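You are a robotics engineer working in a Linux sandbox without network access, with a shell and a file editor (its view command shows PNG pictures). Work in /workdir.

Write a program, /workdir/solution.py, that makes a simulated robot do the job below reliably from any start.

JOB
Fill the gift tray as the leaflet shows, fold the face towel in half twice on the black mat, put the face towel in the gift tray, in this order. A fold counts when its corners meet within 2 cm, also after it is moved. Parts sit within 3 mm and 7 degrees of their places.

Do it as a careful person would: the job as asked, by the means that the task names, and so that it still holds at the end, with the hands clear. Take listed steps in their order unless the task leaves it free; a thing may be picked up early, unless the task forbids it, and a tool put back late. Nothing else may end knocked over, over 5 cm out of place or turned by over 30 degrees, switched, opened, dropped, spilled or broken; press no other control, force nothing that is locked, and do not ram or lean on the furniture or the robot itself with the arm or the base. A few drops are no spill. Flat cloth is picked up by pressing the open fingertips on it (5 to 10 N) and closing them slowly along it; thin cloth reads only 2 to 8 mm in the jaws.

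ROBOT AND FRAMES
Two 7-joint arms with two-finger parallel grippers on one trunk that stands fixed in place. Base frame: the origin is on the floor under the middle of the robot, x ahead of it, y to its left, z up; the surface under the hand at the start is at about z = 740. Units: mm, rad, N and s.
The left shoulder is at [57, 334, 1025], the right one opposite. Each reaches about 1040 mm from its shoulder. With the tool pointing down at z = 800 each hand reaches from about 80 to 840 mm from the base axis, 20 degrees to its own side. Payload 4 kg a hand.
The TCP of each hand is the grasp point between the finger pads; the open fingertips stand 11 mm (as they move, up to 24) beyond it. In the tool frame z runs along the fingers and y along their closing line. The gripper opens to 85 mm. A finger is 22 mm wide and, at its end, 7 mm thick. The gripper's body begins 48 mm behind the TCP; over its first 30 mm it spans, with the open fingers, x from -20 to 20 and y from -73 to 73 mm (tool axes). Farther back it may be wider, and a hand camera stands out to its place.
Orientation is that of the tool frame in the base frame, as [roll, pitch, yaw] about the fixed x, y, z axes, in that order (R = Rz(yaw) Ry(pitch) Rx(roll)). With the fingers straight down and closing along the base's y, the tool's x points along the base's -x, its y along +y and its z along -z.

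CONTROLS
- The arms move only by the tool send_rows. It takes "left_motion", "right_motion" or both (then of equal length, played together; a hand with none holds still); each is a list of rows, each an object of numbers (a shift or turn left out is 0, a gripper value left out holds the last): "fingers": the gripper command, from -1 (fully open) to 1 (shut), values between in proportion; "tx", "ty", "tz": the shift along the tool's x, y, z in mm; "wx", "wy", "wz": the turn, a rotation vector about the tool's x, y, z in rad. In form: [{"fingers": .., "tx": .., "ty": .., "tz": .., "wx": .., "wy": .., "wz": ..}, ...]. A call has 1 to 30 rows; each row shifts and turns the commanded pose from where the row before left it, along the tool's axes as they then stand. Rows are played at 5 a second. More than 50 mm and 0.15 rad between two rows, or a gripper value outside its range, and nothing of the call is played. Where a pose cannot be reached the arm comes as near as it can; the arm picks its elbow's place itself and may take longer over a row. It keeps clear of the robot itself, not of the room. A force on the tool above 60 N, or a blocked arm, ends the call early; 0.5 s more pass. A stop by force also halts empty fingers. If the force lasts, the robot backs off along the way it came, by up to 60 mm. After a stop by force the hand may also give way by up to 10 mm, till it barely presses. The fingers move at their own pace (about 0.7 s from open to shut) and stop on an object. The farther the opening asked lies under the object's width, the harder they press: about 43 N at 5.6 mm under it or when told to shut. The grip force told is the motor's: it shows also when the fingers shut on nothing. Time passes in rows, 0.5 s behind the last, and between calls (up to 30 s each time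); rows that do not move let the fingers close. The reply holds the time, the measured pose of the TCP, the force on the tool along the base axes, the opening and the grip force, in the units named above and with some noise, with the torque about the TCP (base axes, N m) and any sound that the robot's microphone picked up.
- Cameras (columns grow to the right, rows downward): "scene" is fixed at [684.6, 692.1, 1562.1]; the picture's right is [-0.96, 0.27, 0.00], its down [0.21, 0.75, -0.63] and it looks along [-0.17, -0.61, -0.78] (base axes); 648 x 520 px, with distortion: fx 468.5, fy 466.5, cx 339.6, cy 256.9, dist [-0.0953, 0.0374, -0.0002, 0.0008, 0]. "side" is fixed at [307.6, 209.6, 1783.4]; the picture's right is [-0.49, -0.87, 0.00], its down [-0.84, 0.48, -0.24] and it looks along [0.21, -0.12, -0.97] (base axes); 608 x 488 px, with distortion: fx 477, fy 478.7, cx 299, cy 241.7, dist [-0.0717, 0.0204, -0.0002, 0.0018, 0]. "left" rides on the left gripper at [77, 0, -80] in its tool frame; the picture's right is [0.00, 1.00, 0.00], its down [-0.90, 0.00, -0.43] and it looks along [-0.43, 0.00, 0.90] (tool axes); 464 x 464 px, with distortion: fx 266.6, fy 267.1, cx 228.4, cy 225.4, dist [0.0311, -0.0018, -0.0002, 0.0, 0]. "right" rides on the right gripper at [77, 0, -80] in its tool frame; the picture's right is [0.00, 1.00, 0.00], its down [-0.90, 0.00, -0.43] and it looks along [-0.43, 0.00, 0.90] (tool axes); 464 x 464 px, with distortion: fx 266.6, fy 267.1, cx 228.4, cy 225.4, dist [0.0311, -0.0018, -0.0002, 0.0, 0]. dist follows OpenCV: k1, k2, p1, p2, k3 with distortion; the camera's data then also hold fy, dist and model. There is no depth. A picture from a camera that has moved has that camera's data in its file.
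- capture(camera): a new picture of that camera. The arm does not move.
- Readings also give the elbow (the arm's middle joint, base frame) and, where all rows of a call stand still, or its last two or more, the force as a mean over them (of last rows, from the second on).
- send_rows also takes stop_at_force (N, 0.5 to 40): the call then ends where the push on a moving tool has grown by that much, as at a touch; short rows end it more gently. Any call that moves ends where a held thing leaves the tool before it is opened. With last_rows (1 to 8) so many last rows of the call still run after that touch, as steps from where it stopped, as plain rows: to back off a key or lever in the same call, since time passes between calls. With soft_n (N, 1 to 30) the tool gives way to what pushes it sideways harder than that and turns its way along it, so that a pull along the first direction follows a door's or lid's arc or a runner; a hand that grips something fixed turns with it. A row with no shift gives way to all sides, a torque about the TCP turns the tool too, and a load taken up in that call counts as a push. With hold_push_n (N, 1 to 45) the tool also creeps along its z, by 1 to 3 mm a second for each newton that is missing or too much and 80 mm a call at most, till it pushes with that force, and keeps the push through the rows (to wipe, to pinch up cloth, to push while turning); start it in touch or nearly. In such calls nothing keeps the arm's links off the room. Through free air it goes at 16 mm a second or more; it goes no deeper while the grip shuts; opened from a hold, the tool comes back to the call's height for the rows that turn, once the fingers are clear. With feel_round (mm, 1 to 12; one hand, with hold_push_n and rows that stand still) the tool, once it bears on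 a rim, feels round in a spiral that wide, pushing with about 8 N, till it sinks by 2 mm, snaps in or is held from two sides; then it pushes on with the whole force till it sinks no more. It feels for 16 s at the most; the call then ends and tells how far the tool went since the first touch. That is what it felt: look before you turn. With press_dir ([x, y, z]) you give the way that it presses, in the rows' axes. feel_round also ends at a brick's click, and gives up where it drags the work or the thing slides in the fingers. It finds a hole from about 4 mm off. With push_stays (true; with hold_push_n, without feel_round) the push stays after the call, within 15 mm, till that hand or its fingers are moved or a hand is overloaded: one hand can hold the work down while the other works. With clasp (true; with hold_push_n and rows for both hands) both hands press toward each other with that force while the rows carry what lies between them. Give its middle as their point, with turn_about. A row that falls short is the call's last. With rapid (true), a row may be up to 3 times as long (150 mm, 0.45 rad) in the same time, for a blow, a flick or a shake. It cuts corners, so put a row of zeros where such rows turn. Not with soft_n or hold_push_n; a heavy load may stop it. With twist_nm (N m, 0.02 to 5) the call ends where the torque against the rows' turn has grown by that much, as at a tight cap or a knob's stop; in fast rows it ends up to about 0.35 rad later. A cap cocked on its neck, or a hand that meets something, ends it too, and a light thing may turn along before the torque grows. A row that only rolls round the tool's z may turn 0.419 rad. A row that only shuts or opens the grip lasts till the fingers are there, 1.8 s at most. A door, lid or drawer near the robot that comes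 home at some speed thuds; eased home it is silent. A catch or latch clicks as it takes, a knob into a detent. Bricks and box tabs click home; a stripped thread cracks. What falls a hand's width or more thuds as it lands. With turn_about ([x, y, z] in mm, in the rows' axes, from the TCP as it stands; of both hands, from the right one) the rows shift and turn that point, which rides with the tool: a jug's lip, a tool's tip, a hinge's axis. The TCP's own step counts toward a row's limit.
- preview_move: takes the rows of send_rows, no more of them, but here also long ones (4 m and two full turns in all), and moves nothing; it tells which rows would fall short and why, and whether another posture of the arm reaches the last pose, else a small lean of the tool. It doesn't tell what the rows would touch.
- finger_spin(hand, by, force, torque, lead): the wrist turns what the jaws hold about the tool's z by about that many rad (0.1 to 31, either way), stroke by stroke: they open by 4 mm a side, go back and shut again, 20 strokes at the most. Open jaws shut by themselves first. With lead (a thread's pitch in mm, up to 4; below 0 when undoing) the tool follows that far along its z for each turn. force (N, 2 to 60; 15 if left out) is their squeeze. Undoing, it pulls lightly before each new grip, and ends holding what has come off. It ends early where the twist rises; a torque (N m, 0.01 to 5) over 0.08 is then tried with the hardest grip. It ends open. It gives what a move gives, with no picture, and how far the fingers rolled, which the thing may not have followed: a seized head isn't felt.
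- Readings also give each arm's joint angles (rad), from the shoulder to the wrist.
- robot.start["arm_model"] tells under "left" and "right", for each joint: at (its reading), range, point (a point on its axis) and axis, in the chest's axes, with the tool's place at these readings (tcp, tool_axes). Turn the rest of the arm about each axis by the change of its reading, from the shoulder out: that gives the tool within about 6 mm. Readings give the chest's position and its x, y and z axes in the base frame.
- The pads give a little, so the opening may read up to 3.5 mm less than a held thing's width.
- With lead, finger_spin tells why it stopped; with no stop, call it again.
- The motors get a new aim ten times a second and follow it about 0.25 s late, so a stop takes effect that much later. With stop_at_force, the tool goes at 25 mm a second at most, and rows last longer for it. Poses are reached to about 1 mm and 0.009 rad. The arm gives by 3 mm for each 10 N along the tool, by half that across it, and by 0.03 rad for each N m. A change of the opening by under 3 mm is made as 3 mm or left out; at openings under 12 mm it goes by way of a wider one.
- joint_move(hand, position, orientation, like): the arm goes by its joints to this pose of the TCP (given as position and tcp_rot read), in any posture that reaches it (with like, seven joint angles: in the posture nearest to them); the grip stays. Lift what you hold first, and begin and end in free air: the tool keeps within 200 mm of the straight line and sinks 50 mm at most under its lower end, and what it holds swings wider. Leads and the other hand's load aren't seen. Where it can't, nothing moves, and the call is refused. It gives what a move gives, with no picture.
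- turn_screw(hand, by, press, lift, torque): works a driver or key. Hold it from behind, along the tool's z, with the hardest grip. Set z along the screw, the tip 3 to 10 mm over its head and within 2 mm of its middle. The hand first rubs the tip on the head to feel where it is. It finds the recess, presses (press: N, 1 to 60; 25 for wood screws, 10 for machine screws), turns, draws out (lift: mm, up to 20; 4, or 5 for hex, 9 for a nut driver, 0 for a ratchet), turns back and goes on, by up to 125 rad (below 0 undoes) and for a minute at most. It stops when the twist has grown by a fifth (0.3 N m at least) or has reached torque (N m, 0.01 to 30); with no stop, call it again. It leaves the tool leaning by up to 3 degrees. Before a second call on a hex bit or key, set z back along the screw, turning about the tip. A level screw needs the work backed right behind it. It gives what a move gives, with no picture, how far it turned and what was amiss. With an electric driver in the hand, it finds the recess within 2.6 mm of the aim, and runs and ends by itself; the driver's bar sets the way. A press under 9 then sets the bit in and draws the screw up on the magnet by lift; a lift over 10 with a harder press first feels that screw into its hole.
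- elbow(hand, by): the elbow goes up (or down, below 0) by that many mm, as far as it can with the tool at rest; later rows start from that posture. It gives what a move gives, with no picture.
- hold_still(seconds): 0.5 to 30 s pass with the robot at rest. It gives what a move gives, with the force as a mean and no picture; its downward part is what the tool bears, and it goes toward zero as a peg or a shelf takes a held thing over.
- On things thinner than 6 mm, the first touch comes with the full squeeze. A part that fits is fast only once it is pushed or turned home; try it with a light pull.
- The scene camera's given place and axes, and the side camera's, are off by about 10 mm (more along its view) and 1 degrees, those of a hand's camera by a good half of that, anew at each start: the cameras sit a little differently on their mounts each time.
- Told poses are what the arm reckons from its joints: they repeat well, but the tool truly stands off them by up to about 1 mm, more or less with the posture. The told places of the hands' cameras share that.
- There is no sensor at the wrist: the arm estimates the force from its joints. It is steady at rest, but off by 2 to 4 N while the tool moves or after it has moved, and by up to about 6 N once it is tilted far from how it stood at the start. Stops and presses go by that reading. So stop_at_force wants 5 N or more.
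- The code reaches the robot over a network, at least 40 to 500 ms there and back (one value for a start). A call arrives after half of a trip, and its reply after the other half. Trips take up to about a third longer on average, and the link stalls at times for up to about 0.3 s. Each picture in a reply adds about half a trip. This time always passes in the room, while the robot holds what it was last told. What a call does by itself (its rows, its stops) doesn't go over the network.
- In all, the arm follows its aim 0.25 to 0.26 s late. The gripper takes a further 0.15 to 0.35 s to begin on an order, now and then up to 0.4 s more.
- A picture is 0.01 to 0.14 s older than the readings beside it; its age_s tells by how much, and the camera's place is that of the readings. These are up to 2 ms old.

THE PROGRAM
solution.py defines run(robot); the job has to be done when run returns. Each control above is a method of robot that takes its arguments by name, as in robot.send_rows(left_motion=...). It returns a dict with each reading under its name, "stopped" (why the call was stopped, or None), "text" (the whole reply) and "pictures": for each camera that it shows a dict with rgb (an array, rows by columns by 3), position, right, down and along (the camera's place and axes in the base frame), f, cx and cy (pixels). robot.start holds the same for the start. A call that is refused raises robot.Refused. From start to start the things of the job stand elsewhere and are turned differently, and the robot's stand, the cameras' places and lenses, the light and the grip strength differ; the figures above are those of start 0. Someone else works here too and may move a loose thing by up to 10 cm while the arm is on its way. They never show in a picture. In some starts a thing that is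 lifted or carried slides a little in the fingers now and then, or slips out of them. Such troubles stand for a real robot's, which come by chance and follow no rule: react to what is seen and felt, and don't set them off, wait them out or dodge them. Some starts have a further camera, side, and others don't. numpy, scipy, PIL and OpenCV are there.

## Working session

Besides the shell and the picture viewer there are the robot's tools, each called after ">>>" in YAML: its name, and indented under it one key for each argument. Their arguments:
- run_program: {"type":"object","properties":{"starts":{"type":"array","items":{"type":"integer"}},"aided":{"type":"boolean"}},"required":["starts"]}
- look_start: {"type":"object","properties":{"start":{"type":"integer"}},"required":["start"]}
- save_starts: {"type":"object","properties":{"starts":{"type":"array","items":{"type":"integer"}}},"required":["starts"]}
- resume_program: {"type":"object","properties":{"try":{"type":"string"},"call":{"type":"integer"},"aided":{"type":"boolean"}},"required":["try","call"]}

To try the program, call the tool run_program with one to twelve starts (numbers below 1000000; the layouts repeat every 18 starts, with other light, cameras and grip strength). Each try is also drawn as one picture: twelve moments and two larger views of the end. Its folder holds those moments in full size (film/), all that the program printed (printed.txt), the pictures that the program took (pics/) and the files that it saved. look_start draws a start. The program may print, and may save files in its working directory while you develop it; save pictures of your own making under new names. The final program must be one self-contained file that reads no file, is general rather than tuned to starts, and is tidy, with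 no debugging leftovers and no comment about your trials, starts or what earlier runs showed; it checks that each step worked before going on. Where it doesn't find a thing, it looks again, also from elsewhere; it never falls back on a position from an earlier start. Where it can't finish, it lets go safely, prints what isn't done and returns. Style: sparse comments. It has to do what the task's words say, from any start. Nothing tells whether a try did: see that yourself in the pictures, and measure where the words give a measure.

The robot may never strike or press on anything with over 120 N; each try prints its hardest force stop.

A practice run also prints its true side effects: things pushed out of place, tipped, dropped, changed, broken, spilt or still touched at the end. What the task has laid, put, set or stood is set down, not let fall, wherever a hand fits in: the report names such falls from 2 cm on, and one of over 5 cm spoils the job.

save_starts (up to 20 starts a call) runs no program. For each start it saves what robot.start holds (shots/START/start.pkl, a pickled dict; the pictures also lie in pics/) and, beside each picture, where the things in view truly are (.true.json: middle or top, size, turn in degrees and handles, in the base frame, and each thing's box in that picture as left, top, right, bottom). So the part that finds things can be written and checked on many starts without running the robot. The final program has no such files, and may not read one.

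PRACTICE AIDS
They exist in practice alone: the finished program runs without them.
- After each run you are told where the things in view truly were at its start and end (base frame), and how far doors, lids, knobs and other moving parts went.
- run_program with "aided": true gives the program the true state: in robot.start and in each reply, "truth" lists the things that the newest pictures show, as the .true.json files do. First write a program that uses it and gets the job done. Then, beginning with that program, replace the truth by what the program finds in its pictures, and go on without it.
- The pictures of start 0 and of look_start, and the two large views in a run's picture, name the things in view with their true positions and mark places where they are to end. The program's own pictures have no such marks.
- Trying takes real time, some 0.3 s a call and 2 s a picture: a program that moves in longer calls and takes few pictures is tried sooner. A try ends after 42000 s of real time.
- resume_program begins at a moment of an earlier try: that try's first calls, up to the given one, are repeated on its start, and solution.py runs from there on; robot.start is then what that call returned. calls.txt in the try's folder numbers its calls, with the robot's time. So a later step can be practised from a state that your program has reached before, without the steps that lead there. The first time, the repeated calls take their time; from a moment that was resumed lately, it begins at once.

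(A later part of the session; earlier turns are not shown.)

>>> run_program:
  starts: [0,1,4,9,14,17,2,5,7,10,13,15]
  aided: true

```text
start 0: the program ran to its end; ended at 1413 s after 548 calls; force stops 0; side effects: none; picture: runs/029_start0/film.png
truly, at the start (base frame, mm): gift tray middle [573.0, -137.0, 757.0], turned -176.0 degrees; face cream jar middle [689.0, 401.0, 762.0], turned -8.0 degrees; serum bottle middle [845.0, 311.0, 784.0], turned 141.0 degrees; wrapped soap middle [486.0, 378.0, 765.0], turned -40.0 degrees; lip balm middle [420.0, 386.0, 773.0], turned 75.0 degrees; roll-on perfume middle [836.0, 421.0, 780.0], turned -174.0 degrees; face towel middle [643.0, 217.0, 760.0], its own corners [[579.0, 207.0, 745.0], [629.0, 109.0, 747.0], [777.0, 289.0, 743.0], [529.0, 328.0, 745.0]], 41% lying open; black mat top [575.0, 130.0, 742.0], turned 90.0 degrees; gift tray top [571.0, -104.0, 747.0], turned 4.0 degrees; saddle hook middle [506.0, 535.0, 771.0], turned -90.0 degrees; saddle hook middle [506.0, 580.0, 771.0], turned -90.0 degrees; rack post middle [655.0, 555.0, 818.0], turned 90.0 degrees; hook holder middle [528.0, 580.0, 760.0], turned -90.0 degrees; saddle hook middle [506.0, 625.0, 771.0], turned -90.0 degrees
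truly, at the end (base frame, mm): gift tray middle [573.0, -136.0, 757.0], turned -176.0 degrees; face cream jar middle [650.0, -249.0, 774.0], turned -153.0 degrees; serum bottle middle [508.0, -261.0, 796.0], turned -29.0 degrees; wrapped soap middle [574.0, -255.0, 777.0], turned -175.0 degrees; lip balm middle [605.0, -253.0, 786.0], turned -71.0 degrees; roll-on perfume middle [543.0, -257.0, 792.0], turned -114.0 degrees; face towel middle [520.0, 214.0, 748.0], its own corners [[448.0, 382.0, 749.0], [462.0, 397.0, 743.0], [464.0, 40.0, 745.0], [471.0, 29.0, 762.0]], 53% lying open; black mat top [575.0, 130.0, 742.0], turned 90.0 degrees; gift tray top [571.0, -103.0, 747.0], turned 4.0 degrees; saddle hook middle [506.0, 535.0, 771.0], turned -90.0 degrees; saddle hook middle [506.0, 580.0, 771.0], turned -90.0 degrees; hook holder middle [528.0, 580.0, 760.0], turned -90.0 degrees; rack post middle [655.0, 555.0, 818.0], turned 90.0 degrees; saddle hook middle [506.0, 625.0, 771.0], turned -90.0 degrees; rack post middle [655.0, 625.0, 818.0], turned 90.0 degrees; gift tray leaflet middle [872.0, 38.0, 873.0], turned -87.0 degrees
roll-on perfume: it slipped out of the fingers
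serum bottle: it is not where it was

start 1: the program ran to its end; ended at 1414 s after 569 calls; force stops 0; side effects: none; picture: runs/029_start1/film.png
truly, at the start (base frame, mm): gift tray middle [627.0, -392.0, 755.0], turned -93.0 degrees; face cream jar middle [612.0, 232.0, 762.0], turned -157.0 degrees; serum bottle middle [798.0, 262.0, 784.0], turned -156.0 degrees; wrapped soap middle [728.0, 224.0, 765.0], turned 98.0 degrees; lip balm middle [519.0, 206.0, 773.0], turned -70.0 degrees; roll-on perfume middle [757.0, 167.0, 780.0], turned -138.0 degrees; face towel middle [545.0, 12.0, 760.0], its own corners [[479.0, -6.0, 745.0], [544.0, -93.0, 747.0], [674.0, 88.0, 747.0], [426.0, 71.0, 747.0]], 36% lying open; black mat top [575.0, -20.0, 742.0], turned 90.0 degrees; gift tray top [594.0, -390.0, 745.0], turned 87.0 degrees; saddle hook middle [506.0, 475.0, 771.0], turned -90.0 degrees; notched bar middle [430.0, 675.0, 749.0], turned -90.0 degrees; saddle hook middle [506.0, 430.0, 771.0], turned -90.0 degrees; hook rack sign middle [495.0, 675.0, 766.0], turned -90.0 degrees; saddle hook middle [506.0, 385.0, 771.0], turned -90.0 degrees; hook holder middle [527.0, 430.0, 760.0], turned -90.0 degrees; yellow nail polish middle [506.0, -555.0, 774.0], turned -90.0 degrees
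truly, at the end (base frame, mm): gift tray middle [627.0, -393.0, 755.0], turned -93.0 degrees; face cream jar middle [749.0, -333.0, 774.0], turned -30.0 degrees; serum bottle middle [741.0, -475.0, 796.0], turned -100.0 degrees; wrapped soap middle [745.0, -408.0, 777.0], turned -93.0 degrees; lip balm middle [746.0, -377.0, 785.0], turned 60.0 degrees; roll-on perfume middle [743.0, -439.0, 792.0], turned -6.0 degrees; face towel middle [591.0, -389.0, 759.0], its own corners [[490.0, -364.0, 754.0], [495.0, -365.0, 772.0], [502.0, -358.0, 750.0], [494.0, -368.0, 748.0]], 26% lying open; black mat top [575.0, -20.0, 742.0], turned 90.0 degrees; gift tray top [594.0, -391.0, 745.0], turned 87.0 degrees; lipstick cap middle [440.0, -555.0, 760.0], turned 90.0 degrees; yellow nail polish middle [506.0, -555.0, 774.0], turned -90.0 degrees; blue nail polish middle [572.0, -555.0, 774.0], turned -90.0 degrees; lipstick cap middle [440.0, -620.0, 760.0], turned 90.0 degrees; lipstick cap middle [506.0, -620.0, 760.0], turned 90.0 degrees; beige foundation bottle middle [638.0, -555.0, 776.0], turned -90.0 degrees; teal nail polish middle [572.0, -620.0, 774.0], turned -90.0 degrees
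wrapped soap: it slipped out of the fingers
serum bottle: it slipped out of the fingers

start 4: the program ran to its end; ended at 1259 s after 581 calls; force stops 0; side effects: none; picture: runs/029_start4/film.png
truly, at the start (base frame, mm): gift tray middle [593.0, -261.0, 755.0], turned 86.0 degrees; face cream jar middle [729.0, 394.0, 762.0], turned -72.0 degrees; serum bottle middle [526.0, 377.0, 784.0], turned -140.0 degrees; wrapped soap middle [459.0, 387.0, 765.0], turned -97.0 degrees; lip balm middle [574.0, 370.0, 773.0], turned 128.0 degrees; roll-on perfume middle [619.0, 383.0, 780.0], turned -17.0 degrees; face towel middle [605.0, 156.0, 762.0], its own corners [[529.0, 155.0, 745.0], [593.0, 57.0, 747.0], [725.0, 237.0, 745.0], [512.0, 150.0, 764.0]], 30% lying open; black mat top [575.0, 130.0, 742.0], turned 90.0 degrees; gift tray top [625.0, -263.0, 745.0], turned -94.0 degrees; saddle hook middle [506.0, 535.0, 771.0], turned -90.0 degrees; saddle hook middle [506.0, 580.0, 771.0], turned -90.0 degrees; lipstick cap middle [440.0, -405.0, 760.0], turned 90.0 degrees; rack post middle [655.0, 555.0, 818.0], turned 90.0 degrees; yellow nail polish middle [506.0, -405.0, 774.0], turned -90.0 degrees; hook holder middle [527.0, 580.0, 760.0], turned -90.0 degrees; blue nail polish middle [572.0, -405.0, 774.0], turned -90.0 degrees
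truly, at the end (base frame, mm): gift tray middle [593.0, -261.0, 755.0], turned 86.0 degrees; face cream jar middle [470.0, -320.0, 774.0], turned -134.0 degrees; serum bottle middle [480.0, -179.0, 796.0], turned 158.0 degrees; wrapped soap middle [476.0, -244.0, 777.0], turned -94.0 degrees; lip balm middle [473.0, -276.0, 785.0], turned 64.0 degrees; roll-on perfume middle [478.0, -213.0, 792.0], turned -82.0 degrees; face towel middle [528.0, 133.0, 749.0], its own corners [[467.0, 301.0, 756.0], [459.0, 311.0, 745.0], [475.0, -44.0, 751.0], [479.0, -52.0, 758.0]], 52% lying open; black mat top [575.0, 130.0, 742.0], turned 90.0 degrees; gift tray top [625.0, -263.0, 745.0], turned -94.0 degrees; saddle hook middle [506.0, 535.0, 771.0], turned -90.0 degrees; saddle hook middle [506.0, 580.0, 771.0], turned -90.0 degrees; rack post middle [655.0, 555.0, 818.0], turned 90.0 degrees; hook holder middle [527.0, 580.0, 760.0], turned -90.0 degrees; saddle hook middle [506.0, 625.0, 771.0], turned -90.0 degrees; rack post middle [655.0, 625.0, 818.0], turned 90.0 degrees; yellow nail polish middle [506.0, -405.0, 774.0], turned -90.0 degrees
face cream jar: it slipped out of the fingers
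face towel: its corners do not come apart

start 9: the program ran to its end; ended at 1375 s after 652 calls; force stops 0; side effects: none; picture: runs/029_start9/film.png
truly, at the start (base frame, mm): gift tray middle [443.0, -302.0, 755.0], turned 87.0 degrees; face cream jar middle [435.0, 269.0, 762.0], turned 122.0 degrees; serum bottle middle [241.0, 321.0, 784.0], turned -170.0 degrees; wrapped soap middle [234.0, 43.0, 765.0], turned -174.0 degrees; lip balm middle [339.0, 305.0, 773.0], turned -172.0 degrees; roll-on perfume middle [586.0, 323.0, 780.0], turned -89.0 degrees; face towel middle [431.0, 105.0, 762.0], its own corners [[367.0, 90.0, 745.0], [440.0, 3.0, 748.0], [531.0, 211.0, 746.0], [350.0, 79.0, 782.0]], 30% lying open; black mat top [425.0, 30.0, 742.0], turned 90.0 degrees; gift tray top [476.0, -303.0, 745.0], turned -93.0 degrees; rack post middle [505.0, 455.0, 818.0], turned 90.0 degrees; gift tray leaflet middle [762.0, -69.0, 873.0], turned -86.0 degrees; saddle hook middle [356.0, 435.0, 771.0], turned -90.0 degrees; saddle hook middle [356.0, 480.0, 771.0], turned -90.0 degrees; rack post middle [505.0, 525.0, 818.0], turned 90.0 degrees; beige foundation bottle middle [488.0, -505.0, 776.0], turned -90.0 degrees; cream foundation bottle middle [554.0, -505.0, 776.0], turned -90.0 degrees
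truly, at the end (base frame, mm): gift tray middle [444.0, -301.0, 755.0], turned 87.0 degrees; face cream jar middle [323.0, -363.0, 774.0], turned 45.0 degrees; serum bottle middle [329.0, -220.0, 796.0], turned 98.0 degrees; wrapped soap middle [326.0, -287.0, 777.0], turned 87.0 degrees; lip balm middle [325.0, -318.0, 785.0], turned 111.0 degrees; roll-on perfume middle [328.0, -255.0, 792.0], turned 160.0 degrees; face towel middle [475.0, -306.0, 760.0], its own corners [[578.0, -327.0, 748.0], [562.0, -312.0, 748.0], [569.0, -330.0, 770.0], [575.0, -316.0, 756.0]], 27% lying open; black mat top [425.0, 30.0, 742.0], turned 90.0 degrees; gift tray top [476.0, -303.0, 745.0], turned -93.0 degrees; cream foundation bottle middle [554.0, -505.0, 776.0], turned -90.0 degrees; beige foundation bottle middle [488.0, -505.0, 776.0], turned -90.0 degrees; brown foundation bottle middle [554.0, -570.0, 776.0], turned -90.0 degrees; saddle hook middle [356.0, 435.0, 771.0], turned -90.0 degrees; gift tray leaflet middle [762.0, -69.0, 873.0], turned -86.0 degrees; saddle hook middle [356.0, 480.0, 771.0], turned -90.0 degrees; blue nail polish middle [422.0, -505.0, 774.0], turned -90.0 degrees
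roll-on perfume: it slipped out of the fingers
roll-on perfume: it slipped out of the fingers
serum bottle: it slipped out of the fingers
serum bottle: the left hand fell short of its aim

start 14: the program ran to its end; ended at 971 s after 461 calls; force stops 0; side effects: none; picture: runs/029_start14/film.png
truly, at the start (base frame, mm): gift tray middle [454.0, -187.0, 757.0], turned 143.0 degrees; face cream jar middle [773.0, 272.0, 762.0], turned -2.0 degrees; serum bottle middle [651.0, 352.0, 784.0], turned 66.0 degrees; wrapped soap middle [514.0, 362.0, 765.0], turned -25.0 degrees; lip balm middle [437.0, 340.0, 773.0], turned 6.0 degrees; roll-on perfume middle [282.0, 352.0, 780.0], turned -56.0 degrees; face towel middle [431.0, 173.0, 763.0], its own corners [[375.0, 150.0, 745.0], [455.0, 73.0, 747.0], [508.0, 297.0, 746.0], [366.0, 129.0, 769.0]], 30% lying open; black mat top [425.0, 80.0, 742.0], turned 90.0 degrees; gift tray top [474.0, -161.0, 747.0], turned -37.0 degrees; hook rack sign middle [345.0, 775.0, 766.0], turned -90.0 degrees; saddle hook middle [356.0, 575.0, 771.0], turned -90.0 degrees; notched bar middle [280.0, 775.0, 749.0], turned -90.0 degrees; rack post middle [505.0, 575.0, 818.0], turned 90.0 degrees; gift tray leaflet middle [754.0, -19.0, 873.0], turned -86.0 degrees; saddle hook middle [356.0, 530.0, 771.0], turned -90.0 degrees; hook rack base middle [465.0, 775.0, 751.0], turned -90.0 degrees
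truly, at the end (base frame, mm): gift tray middle [454.0, -186.0, 757.0], turned 143.0 degrees; face cream jar middle [436.0, -320.0, 774.0], turned -93.0 degrees; serum bottle middle [322.0, -235.0, 797.0], turned 44.0 degrees; wrapped soap middle [375.0, -275.0, 778.0], turned -37.0 degrees; lip balm middle [401.0, -294.0, 786.0], turned -15.0 degrees; roll-on perfume middle [350.0, -256.0, 793.0], turned -78.0 degrees; face towel middle [339.0, 300.0, 754.0], its own corners [[398.0, 252.0, 745.0], [386.0, 123.0, 745.0], [315.0, 293.0, 757.0], [309.0, 374.0, 775.0]], 41% lying open; black mat top [425.0, 80.0, 742.0], turned 90.0 degrees; gift tray top [474.0, -160.0, 747.0], turned -37.0 degrees; saddle hook middle [356.0, 485.0, 771.0], turned -90.0 degrees; saddle hook middle [356.0, 530.0, 771.0], turned -90.0 degrees; hook holder middle [377.0, 530.0, 760.0], turned -90.0 degrees; saddle hook middle [356.0, 575.0, 771.0], turned -90.0 degrees; rack post middle [505.0, 505.0, 818.0], turned 90.0 degrees; rack post middle [505.0, 575.0, 818.0], turned 90.0 degrees; gift tray leaflet middle [754.0, -19.0, 873.0], turned -86.0 degrees
face towel: its corners do not come apart
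face towel: it slipped out of the fingers
face towel: its corners do not come apart

start 17: the program ran to its end; ended at 1217 s after 589 calls; force stops 0; side effects: none; picture: runs/029_start17/film.png
truly, at the start (base frame, mm): gift tray middle [540.0, -208.0, 756.0], turned 25.0 degrees; face cream jar middle [602.0, 366.0, 762.0], turned -135.0 degrees; serum bottle middle [483.0, 310.0, 784.0], turned -101.0 degrees; wrapped soap middle [344.0, 351.0, 765.0], turned -128.0 degrees; lip balm middle [432.0, 372.0, 773.0], turned -58.0 degrees; roll-on perfume middle [429.0, 331.0, 780.0], turned -93.0 degrees; face towel middle [476.0, 131.0, 760.0], its own corners [[386.0, 110.0, 745.0], [469.0, 24.0, 746.0], [600.0, 224.0, 746.0], [364.0, 168.0, 760.0]], 35% lying open; black mat top [525.0, 80.0, 742.0], turned 90.0 degrees; gift tray top [554.0, -237.0, 746.0], turned -155.0 degrees; saddle hook middle [456.0, 485.0, 771.0], turned -90.0 degrees; rack post middle [605.0, 505.0, 818.0], turned 90.0 degrees; saddle hook middle [456.0, 530.0, 771.0], turned -90.0 degrees; hook holder middle [477.0, 530.0, 760.0], turned -90.0 degrees; rack post middle [605.0, 575.0, 818.0], turned 90.0 degrees; saddle hook middle [456.0, 575.0, 771.0], turned -90.0 degrees
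truly, at the end (base frame, mm): gift tray middle [541.0, -208.0, 756.0], turned 24.0 degrees; face cream jar middle [433.0, -128.0, 776.0], turned 99.0 degrees; serum bottle middle [562.0, -70.0, 799.0], turned 134.0 degrees; wrapped soap middle [501.0, -98.0, 779.0], turned -155.0 degrees; lip balm middle [473.0, -110.0, 788.0], turned 177.0 degrees; roll-on perfume middle [530.0, -85.0, 794.0], turned 141.0 degrees; face towel middle [549.0, -239.0, 761.0], its own corners [[570.0, -328.0, 748.0], [575.0, -334.0, 753.0], [582.0, -339.0, 756.0], [575.0, -339.0, 766.0]], 27% lying open; black mat top [525.0, 80.0, 742.0], turned 90.0 degrees; gift tray top [555.0, -238.0, 746.0], turned -156.0 degrees; beige foundation bottle middle [588.0, -455.0, 776.0], turned -90.0 degrees; cream foundation bottle middle [654.0, -455.0, 776.0], turned -90.0 degrees; blue nail polish middle [522.0, -455.0, 774.0], turned -90.0 degrees; green nail polish middle [588.0, -520.0, 774.0], turned -90.0 degrees; brown foundation bottle middle [654.0, -520.0, 776.0], turned -90.0 degrees; teal nail polish middle [522.0, -520.0, 774.0], turned -90.0 degrees; yellow nail polish middle [456.0, -455.0, 774.0], turned -90.0 degrees

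start 2: the program ran to its end; ended at 1353 s after 599 calls; force stops 0; side effects: none; picture: runs/029_start2/film.png
truly, at the start (base frame, mm): gift tray middle [440.0, -274.0, 757.0], turned -68.0 degrees; face cream jar middle [258.0, 226.0, 762.0], turned 107.0 degrees; serum bottle middle [610.0, 88.0, 784.0], turned 80.0 degrees; wrapped soap middle [486.0, 246.0, 765.0], turned -91.0 degrees; lip balm middle [695.0, 143.0, 773.0], turned -59.0 degrees; roll-on perfume middle [684.0, 216.0, 780.0], turned -34.0 degrees; face towel middle [419.0, 46.0, 761.0], its own corners [[342.0, 9.0, 745.0], [441.0, -55.0, 748.0], [524.0, 168.0, 746.0], [299.0, 73.0, 745.0]], 36% lying open; black mat top [425.0, -20.0, 742.0], turned 90.0 degrees; gift tray top [410.0, -286.0, 746.0], turned 112.0 degrees; gift tray leaflet middle [768.0, -112.0, 873.0], turned -94.0 degrees; saddle hook middle [356.0, 385.0, 771.0], turned -90.0 degrees; rack post middle [505.0, 405.0, 818.0], turned 90.0 degrees; saddle hook middle [356.0, 430.0, 771.0], turned -90.0 degrees; beige foundation bottle middle [488.0, -555.0, 776.0], turned -90.0 degrees; cream foundation bottle middle [554.0, -555.0, 776.0], turned -90.0 degrees; hook holder middle [377.0, 430.0, 760.0], turned -90.0 degrees
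truly, at the end (base frame, mm): gift tray middle [438.0, -275.0, 757.0], turned -68.0 degrees; face cream jar middle [522.0, -169.0, 777.0], turned -144.0 degrees; serum bottle middle [576.0, -300.0, 797.0], turned -81.0 degrees; wrapped soap middle [550.0, -238.0, 779.0], turned 113.0 degrees; lip balm middle [539.0, -210.0, 788.0], turned 57.0 degrees; roll-on perfume middle [563.0, -268.0, 794.0], turned 86.0 degrees; face towel middle [403.0, -284.0, 761.0], its own corners [[307.0, -295.0, 768.0], [305.0, -303.0, 757.0], [303.0, -300.0, 751.0], [318.0, -294.0, 752.0]], 27% lying open; black mat top [425.0, -20.0, 742.0], turned 90.0 degrees; gift tray top [408.0, -287.0, 746.0], turned 112.0 degrees; lipstick cap middle [290.0, -555.0, 760.0], turned 90.0 degrees; yellow nail polish middle [356.0, -555.0, 774.0], turned -90.0 degrees; saddle hook middle [356.0, 385.0, 771.0], turned -90.0 degrees; saddle hook middle [356.0, 430.0, 771.0], turned -90.0 degrees; rack post middle [505.0, 405.0, 818.0], turned 90.0 degrees; blue nail polish middle [422.0, -555.0, 774.0], turned -90.0 degrees; saddle hook middle [356.0, 475.0, 771.0], turned -90.0 degrees
serum bottle: it slipped out of the fingers
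face towel: the right hand fell short of its aim
face towel: it is not to be seen

start 5: the program ran to its end; ended at 1178 s after 571 calls; force stops 0; side effects: none; picture: runs/029_start5/film.png
truly, at the start (base frame, mm): gift tray middle [580.0, -205.0, 756.0], turned 109.0 degrees; face cream jar middle [484.0, 408.0, 762.0], turned 98.0 degrees; serum bottle middle [702.0, 334.0, 784.0], turned -96.0 degrees; wrapped soap middle [603.0, 354.0, 765.0], turned -63.0 degrees; lip balm middle [546.0, 332.0, 773.0], turned 15.0 degrees; roll-on perfume middle [678.0, 385.0, 780.0], turned 13.0 degrees; face towel middle [546.0, 150.0, 760.0], its own corners [[470.0, 143.0, 745.0], [538.0, 49.0, 746.0], [664.0, 240.0, 745.0], [439.0, 163.0, 769.0]], 31% lying open; black mat top [575.0, 80.0, 742.0], turned 90.0 degrees; gift tray top [610.0, -194.0, 746.0], turned -71.0 degrees; notched bar middle [430.0, 775.0, 749.0], turned -90.0 degrees; hook rack sign middle [495.0, 775.0, 766.0], turned -90.0 degrees; saddle hook middle [506.0, 575.0, 771.0], turned -90.0 degrees; saddle hook middle [506.0, 530.0, 771.0], turned -90.0 degrees; hook holder middle [528.0, 530.0, 760.0], turned -90.0 degrees; saddle hook middle [506.0, 485.0, 771.0], turned -90.0 degrees; yellow nail polish middle [506.0, -455.0, 774.0], turned -90.0 degrees
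truly, at the end (base frame, mm): gift tray middle [580.0, -205.0, 756.0], turned 109.0 degrees; face cream jar middle [490.0, -307.0, 774.0], turned 57.0 degrees; serum bottle middle [444.0, -173.0, 798.0], turned -136.0 degrees; wrapped soap middle [465.0, -236.0, 778.0], turned -71.0 degrees; lip balm middle [476.0, -265.0, 786.0], turned -26.0 degrees; roll-on perfume middle [455.0, -206.0, 793.0], turned -28.0 degrees; face towel middle [609.0, -199.0, 761.0], its own corners [[711.0, -182.0, 766.0], [714.0, -178.0, 761.0], [705.0, -178.0, 753.0], [692.0, -184.0, 749.0]], 27% lying open; black mat top [575.0, 80.0, 742.0], turned 90.0 degrees; gift tray top [610.0, -194.0, 746.0], turned -71.0 degrees; gift tray leaflet middle [915.0, 92.0, 873.0], turned -92.0 degrees; saddle hook middle [506.0, 485.0, 771.0], turned -90.0 degrees; cream foundation bottle middle [704.0, -455.0, 776.0], turned -90.0 degrees; saddle hook middle [506.0, 530.0, 771.0], turned -90.0 degrees; beige foundation bottle middle [638.0, -455.0, 776.0], turned -90.0 degrees; hook holder middle [528.0, 530.0, 760.0], turned -90.0 degrees; saddle hook middle [506.0, 575.0, 771.0], turned -90.0 degrees

start 7: the program ran to its end; ended at 1116 s after 514 calls; force stops 0; side effects: none; picture: runs/029_start7/film.png
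truly, at the start (base frame, mm): gift tray middle [547.0, -275.0, 757.0], turned 43.0 degrees; face cream jar middle [343.0, 90.0, 763.0], turned 162.0 degrees; serum bottle middle [602.0, 237.0, 784.0], turned -104.0 degrees; wrapped soap middle [454.0, 261.0, 765.0], turned 54.0 degrees; lip balm middle [346.0, 259.0, 773.0], turned 58.0 degrees; roll-on perfume middle [540.0, 212.0, 780.0], turned 48.0 degrees; face towel middle [586.0, 7.0, 762.0], its own corners [[522.0, -30.0, 745.0], [625.0, -83.0, 748.0], [653.0, 141.0, 747.0], [523.0, -19.0, 795.0]], 30% lying open; black mat top [525.0, -20.0, 742.0], turned 90.0 degrees; gift tray top [569.0, -299.0, 746.0], turned -137.0 degrees; saddle hook middle [456.0, 385.0, 771.0], turned -90.0 degrees; rack post middle [605.0, 405.0, 818.0], turned 90.0 degrees; saddle hook middle [456.0, 430.0, 771.0], turned -90.0 degrees; hook holder middle [478.0, 430.0, 760.0], turned -90.0 degrees; gift tray leaflet middle [853.0, 25.0, 873.0], turned -88.0 degrees; rack post middle [605.0, 475.0, 818.0], turned 90.0 degrees; saddle hook middle [456.0, 475.0, 771.0], turned -90.0 degrees
truly, at the end (base frame, mm): gift tray middle [547.0, -275.0, 757.0], turned 43.0 degrees; face cream jar middle [417.0, -234.0, 776.0], turned 39.0 degrees; serum bottle middle [521.0, -138.0, 798.0], turned 148.0 degrees; wrapped soap middle [472.0, -183.0, 779.0], turned 44.0 degrees; lip balm middle [449.0, -204.0, 787.0], turned -80.0 degrees; roll-on perfume middle [495.0, -161.0, 794.0], turned -60.0 degrees; face towel middle [566.0, -301.0, 761.0], its own corners [[631.0, -385.0, 760.0], [619.0, -385.0, 772.0], [617.0, -381.0, 750.0], [626.0, -381.0, 752.0]], 27% lying open; black mat top [525.0, -20.0, 742.0], turned 90.0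 degrees; gift tray top [569.0, -299.0, 747.0], turned -137.0 degrees; cream foundation bottle middle [654.0, -555.0, 776.0], turned -90.0 degrees; beige foundation bottle middle [588.0, -555.0, 776.0], turned -90.0 degrees; brown foundation bottle middle [654.0, -620.0, 776.0], turned -90.0 degrees; blue nail polish middle [522.0, -555.0, 774.0], turned -90.0 degrees; green nail polish middle [588.0, -620.0, 774.0], turned -90.0 degrees; teal nail polish middle [522.0, -620.0, 774.0], turned -90.0 degrees; yellow nail polish middle [456.0, -555.0, 774.0], turned -90.0 degrees

start 10: the program ran to its end; ended at 1292 s after 592 calls; force stops 0; side effects: none; picture: runs/029_start10/film.png
truly, at the start (base frame, mm): gift tray middle [527.0, -235.0, 756.0], turned -165.0 degrees; face cream jar middle [409.0, 390.0, 762.0], turned -123.0 degrees; serum bottle middle [615.0, 351.0, 784.0], turned 48.0 degrees; wrapped soap middle [355.0, 311.0, 765.0], turned 82.0 degrees; lip balm middle [496.0, 352.0, 773.0], turned 157.0 degrees; roll-on perfume middle [707.0, 287.0, 780.0], turned -125.0 degrees; face towel middle [519.0, 146.0, 762.0], its own corners [[440.0, 136.0, 745.0], [519.0, 42.0, 749.0], [629.0, 239.0, 746.0], [433.0, 265.0, 745.0]], 35% lying open; black mat top [525.0, 80.0, 742.0], turned 90.0 degrees; gift tray top [519.0, -204.0, 747.0], turned 15.0 degrees; blue nail polish middle [522.0, -455.0, 774.0], turned -90.0 degrees; yellow nail polish middle [456.0, -455.0, 774.0], turned -90.0 degrees; beige foundation bottle middle [588.0, -455.0, 776.0], turned -90.0 degrees; lipstick cap middle [390.0, -455.0, 760.0], turned 90.0 degrees; cream foundation bottle middle [654.0, -455.0, 776.0], turned -90.0 degrees; saddle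 hook middle [456.0, 485.0, 771.0], turned -90.0 degrees; teal nail polish middle [522.0, -520.0, 774.0], turned -90.0 degrees
truly, at the end (base frame, mm): gift tray middle [527.0, -233.0, 756.0], turned -165.0 degrees; face cream jar middle [622.0, -330.0, 774.0], turned 103.0 degrees; serum bottle middle [485.0, -367.0, 796.0], turned -91.0 degrees; wrapped soap middle [549.0, -350.0, 777.0], turned 15.0 degrees; lip balm middle [579.0, -342.0, 786.0], turned 21.0 degrees; roll-on perfume middle [519.0, -358.0, 792.0], turned 100.0 degrees; face towel middle [519.0, -200.0, 761.0], its own corners [[509.0, -99.0, 752.0], [502.0, -116.0, 751.0], [518.0, -107.0, 774.0], [499.0, -100.0, 755.0]], 27% lying open; black mat top [525.0, 80.0, 742.0], turned 90.0 degrees; gift tray top [518.0, -202.0, 747.0], turned 15.0 degrees; saddle hook middle [456.0, 485.0, 771.0], turned -90.0 degrees; saddle hook middle [456.0, 530.0, 771.0], turned -90.0 degrees; rack post middle [605.0, 505.0, 818.0], turned 90.0 degrees; hook holder middle [477.0, 530.0, 760.0], turned -90.0 degrees; saddle hook middle [456.0, 575.0, 771.0], turned -90.0 degrees; rack post middle [605.0, 575.0, 818.0], turned 90.0 degrees; gift tray leaflet middle [863.0, 75.0, 873.0], turned -85.0 degrees
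wrapped soap: it slipped out of the fingers
wrapped soap: it slipped out of the fingers
face towel: it slipped out of the fingers

start 13: the program ran to its end; ended at 1224 s after 597 calls; force stops 0; side effects: none; picture: runs/029_start13/film.png
truly, at the start (base frame, mm): gift tray middle [568.0, -149.0, 756.0], turned -139.0 degrees; face cream jar middle [534.0, 404.0, 762.0], turned -168.0 degrees; serum bottle middle [838.0, 413.0, 784.0], turned -102.0 degrees; wrapped soap middle [685.0, 434.0, 765.0], turned -159.0 degrees; lip balm middle [734.0, 391.0, 773.0], turned 120.0 degrees; roll-on perfume middle [671.0, 366.0, 780.0], turned 76.0 degrees; face towel middle [570.0, 196.0, 762.0], its own corners [[504.0, 183.0, 745.0], [570.0, 93.0, 749.0], [685.0, 296.0, 746.0], [464.0, 242.0, 755.0]], 33% lying open; black mat top [575.0, 130.0, 742.0], turned 90.0 degrees; gift tray top [546.0, -124.0, 747.0], turned 41.0 degrees; yellow nail polish middle [506.0, -405.0, 774.0], turned -90.0 degrees; blue nail polish middle [572.0, -405.0, 774.0], turned -90.0 degrees; lipstick cap middle [440.0, -405.0, 760.0], turned 90.0 degrees; beige foundation bottle middle [638.0, -405.0, 776.0], turned -90.0 degrees; cream foundation bottle middle [704.0, -405.0, 776.0], turned -90.0 degrees; lipstick cap middle [506.0, -470.0, 760.0], turned 90.0 degrees; teal nail polish middle [572.0, -470.0, 774.0], turned -90.0 degrees
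truly, at the end (base frame, mm): gift tray middle [567.0, -149.0, 756.0], turned -140.0 degrees; face cream jar middle [695.0, -195.0, 775.0], turned 82.0 degrees; serum bottle middle [586.0, -288.0, 796.0], turned 148.0 degrees; wrapped soap middle [637.0, -244.0, 778.0], turned 40.0 degrees; lip balm middle [662.0, -224.0, 786.0], turned 9.0 degrees; roll-on perfume middle [613.0, -265.0, 793.0], turned -35.0 degrees; face towel middle [546.0, -123.0, 761.0], its own corners [[510.0, -49.0, 756.0], [503.0, -42.0, 750.0], [496.0, -35.0, 757.0], [492.0, -36.0, 769.0]], 27% lying open; black mat top [575.0, 130.0, 742.0], turned 90.0 degrees; gift tray top [546.0, -124.0, 747.0], turned 40.0 degrees; saddle hook middle [506.0, 535.0, 771.0], turned -90.0 degrees; saddle hook middle [506.0, 580.0, 771.0], turned -90.0 degrees; saddle hook middle [506.0, 625.0, 771.0], turned -90.0 degrees; hook holder middle [527.0, 580.0, 760.0], turned -90.0 degrees; rack post middle [655.0, 555.0, 818.0], turned 90.0 degrees; rack post middle [655.0, 625.0, 818.0], turned 90.0 degrees; gift tray leaflet middle [874.0, 89.0, 873.0], turned -84.0 degrees
face cream jar: it does not sit in its pocket
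wrapped soap: it does not sit in its pocket

start 15: the program ran to its end; ended at 1332 s after 543 calls; force stops 0; side effects: none; picture: runs/029_start15/film.png
truly, at the start (base frame, mm): gift tray middle [464.0, -341.0, 756.0], turned 143.0 degrees; face cream jar middle [728.0, 226.0, 762.0], turned 47.0 degrees; serum bottle middle [515.0, 223.0, 784.0], turned -65.0 degrees; wrapped soap middle [350.0, 236.0, 765.0], turned 15.0 degrees; lip balm middle [449.0, 215.0, 773.0], turned -22.0 degrees; roll-on perfume middle [665.0, 137.0, 780.0], turned -144.0 degrees; face towel middle [409.0, 46.0, 760.0], its own corners [[344.0, -9.0, 745.0], [453.0, -49.0, 748.0], [486.0, 183.0, 746.0], [285.0, 39.0, 758.0]], 35% lying open; black mat top [475.0, -20.0, 742.0], turned 90.0 degrees; gift tray top [484.0, -315.0, 746.0], turned -37.0 degrees; hook rack sign middle [395.0, 675.0, 766.0], turned -90.0 degrees; saddle hook middle [406.0, 475.0, 771.0], turned -90.0 degrees; rack post middle [555.0, 475.0, 818.0], turned 90.0 degrees; hook rack base middle [515.0, 675.0, 751.0], turned -90.0 degrees; saddle hook middle [406.0, 430.0, 771.0], turned -90.0 degrees; notched bar middle [330.0, 675.0, 749.0], turned -90.0 degrees; rack post middle [555.0, 405.0, 818.0], turned 90.0 degrees
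truly, at the end (base frame, mm): gift tray middle [464.0, -341.0, 756.0], turned 143.0 degrees; face cream jar middle [447.0, -476.0, 774.0], turned 19.0 degrees; serum bottle middle [334.0, -390.0, 796.0], turned -63.0 degrees; wrapped soap middle [387.0, -430.0, 777.0], turned -37.0 degrees; lip balm middle [411.0, -449.0, 786.0], turned -32.0 degrees; roll-on perfume middle [361.0, -411.0, 792.0], turned -153.0 degrees; face towel middle [481.0, -317.0, 762.0], its own corners [[561.0, -254.0, 767.0], [560.0, -264.0, 765.0], [558.0, -255.0, 780.0], [537.0, -237.0, 771.0]], 28% lying open; black mat top [475.0, -20.0, 742.0], turned 90.0 degrees; gift tray top [484.0, -315.0, 747.0], turned -37.0 degrees; gift tray leaflet middle [810.0, -144.0, 873.0], turned -97.0 degrees; saddle hook middle [406.0, 385.0, 771.0], turned -90.0 degrees; saddle hook middle [406.0, 430.0, 771.0], turned -90.0 degrees; rack post middle [555.0, 405.0, 818.0], turned 90.0 degrees; hook holder middle [427.0, 430.0, 760.0], turned -90.0 degrees; saddle hook middle [406.0, 475.0, 771.0], turned -90.0 degrees; cream foundation bottle middle [604.0, -555.0, 776.0], turned -90.0 degrees
face cream jar: it slipped out of the fingers
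serum bottle: it slipped out of the fingers
```

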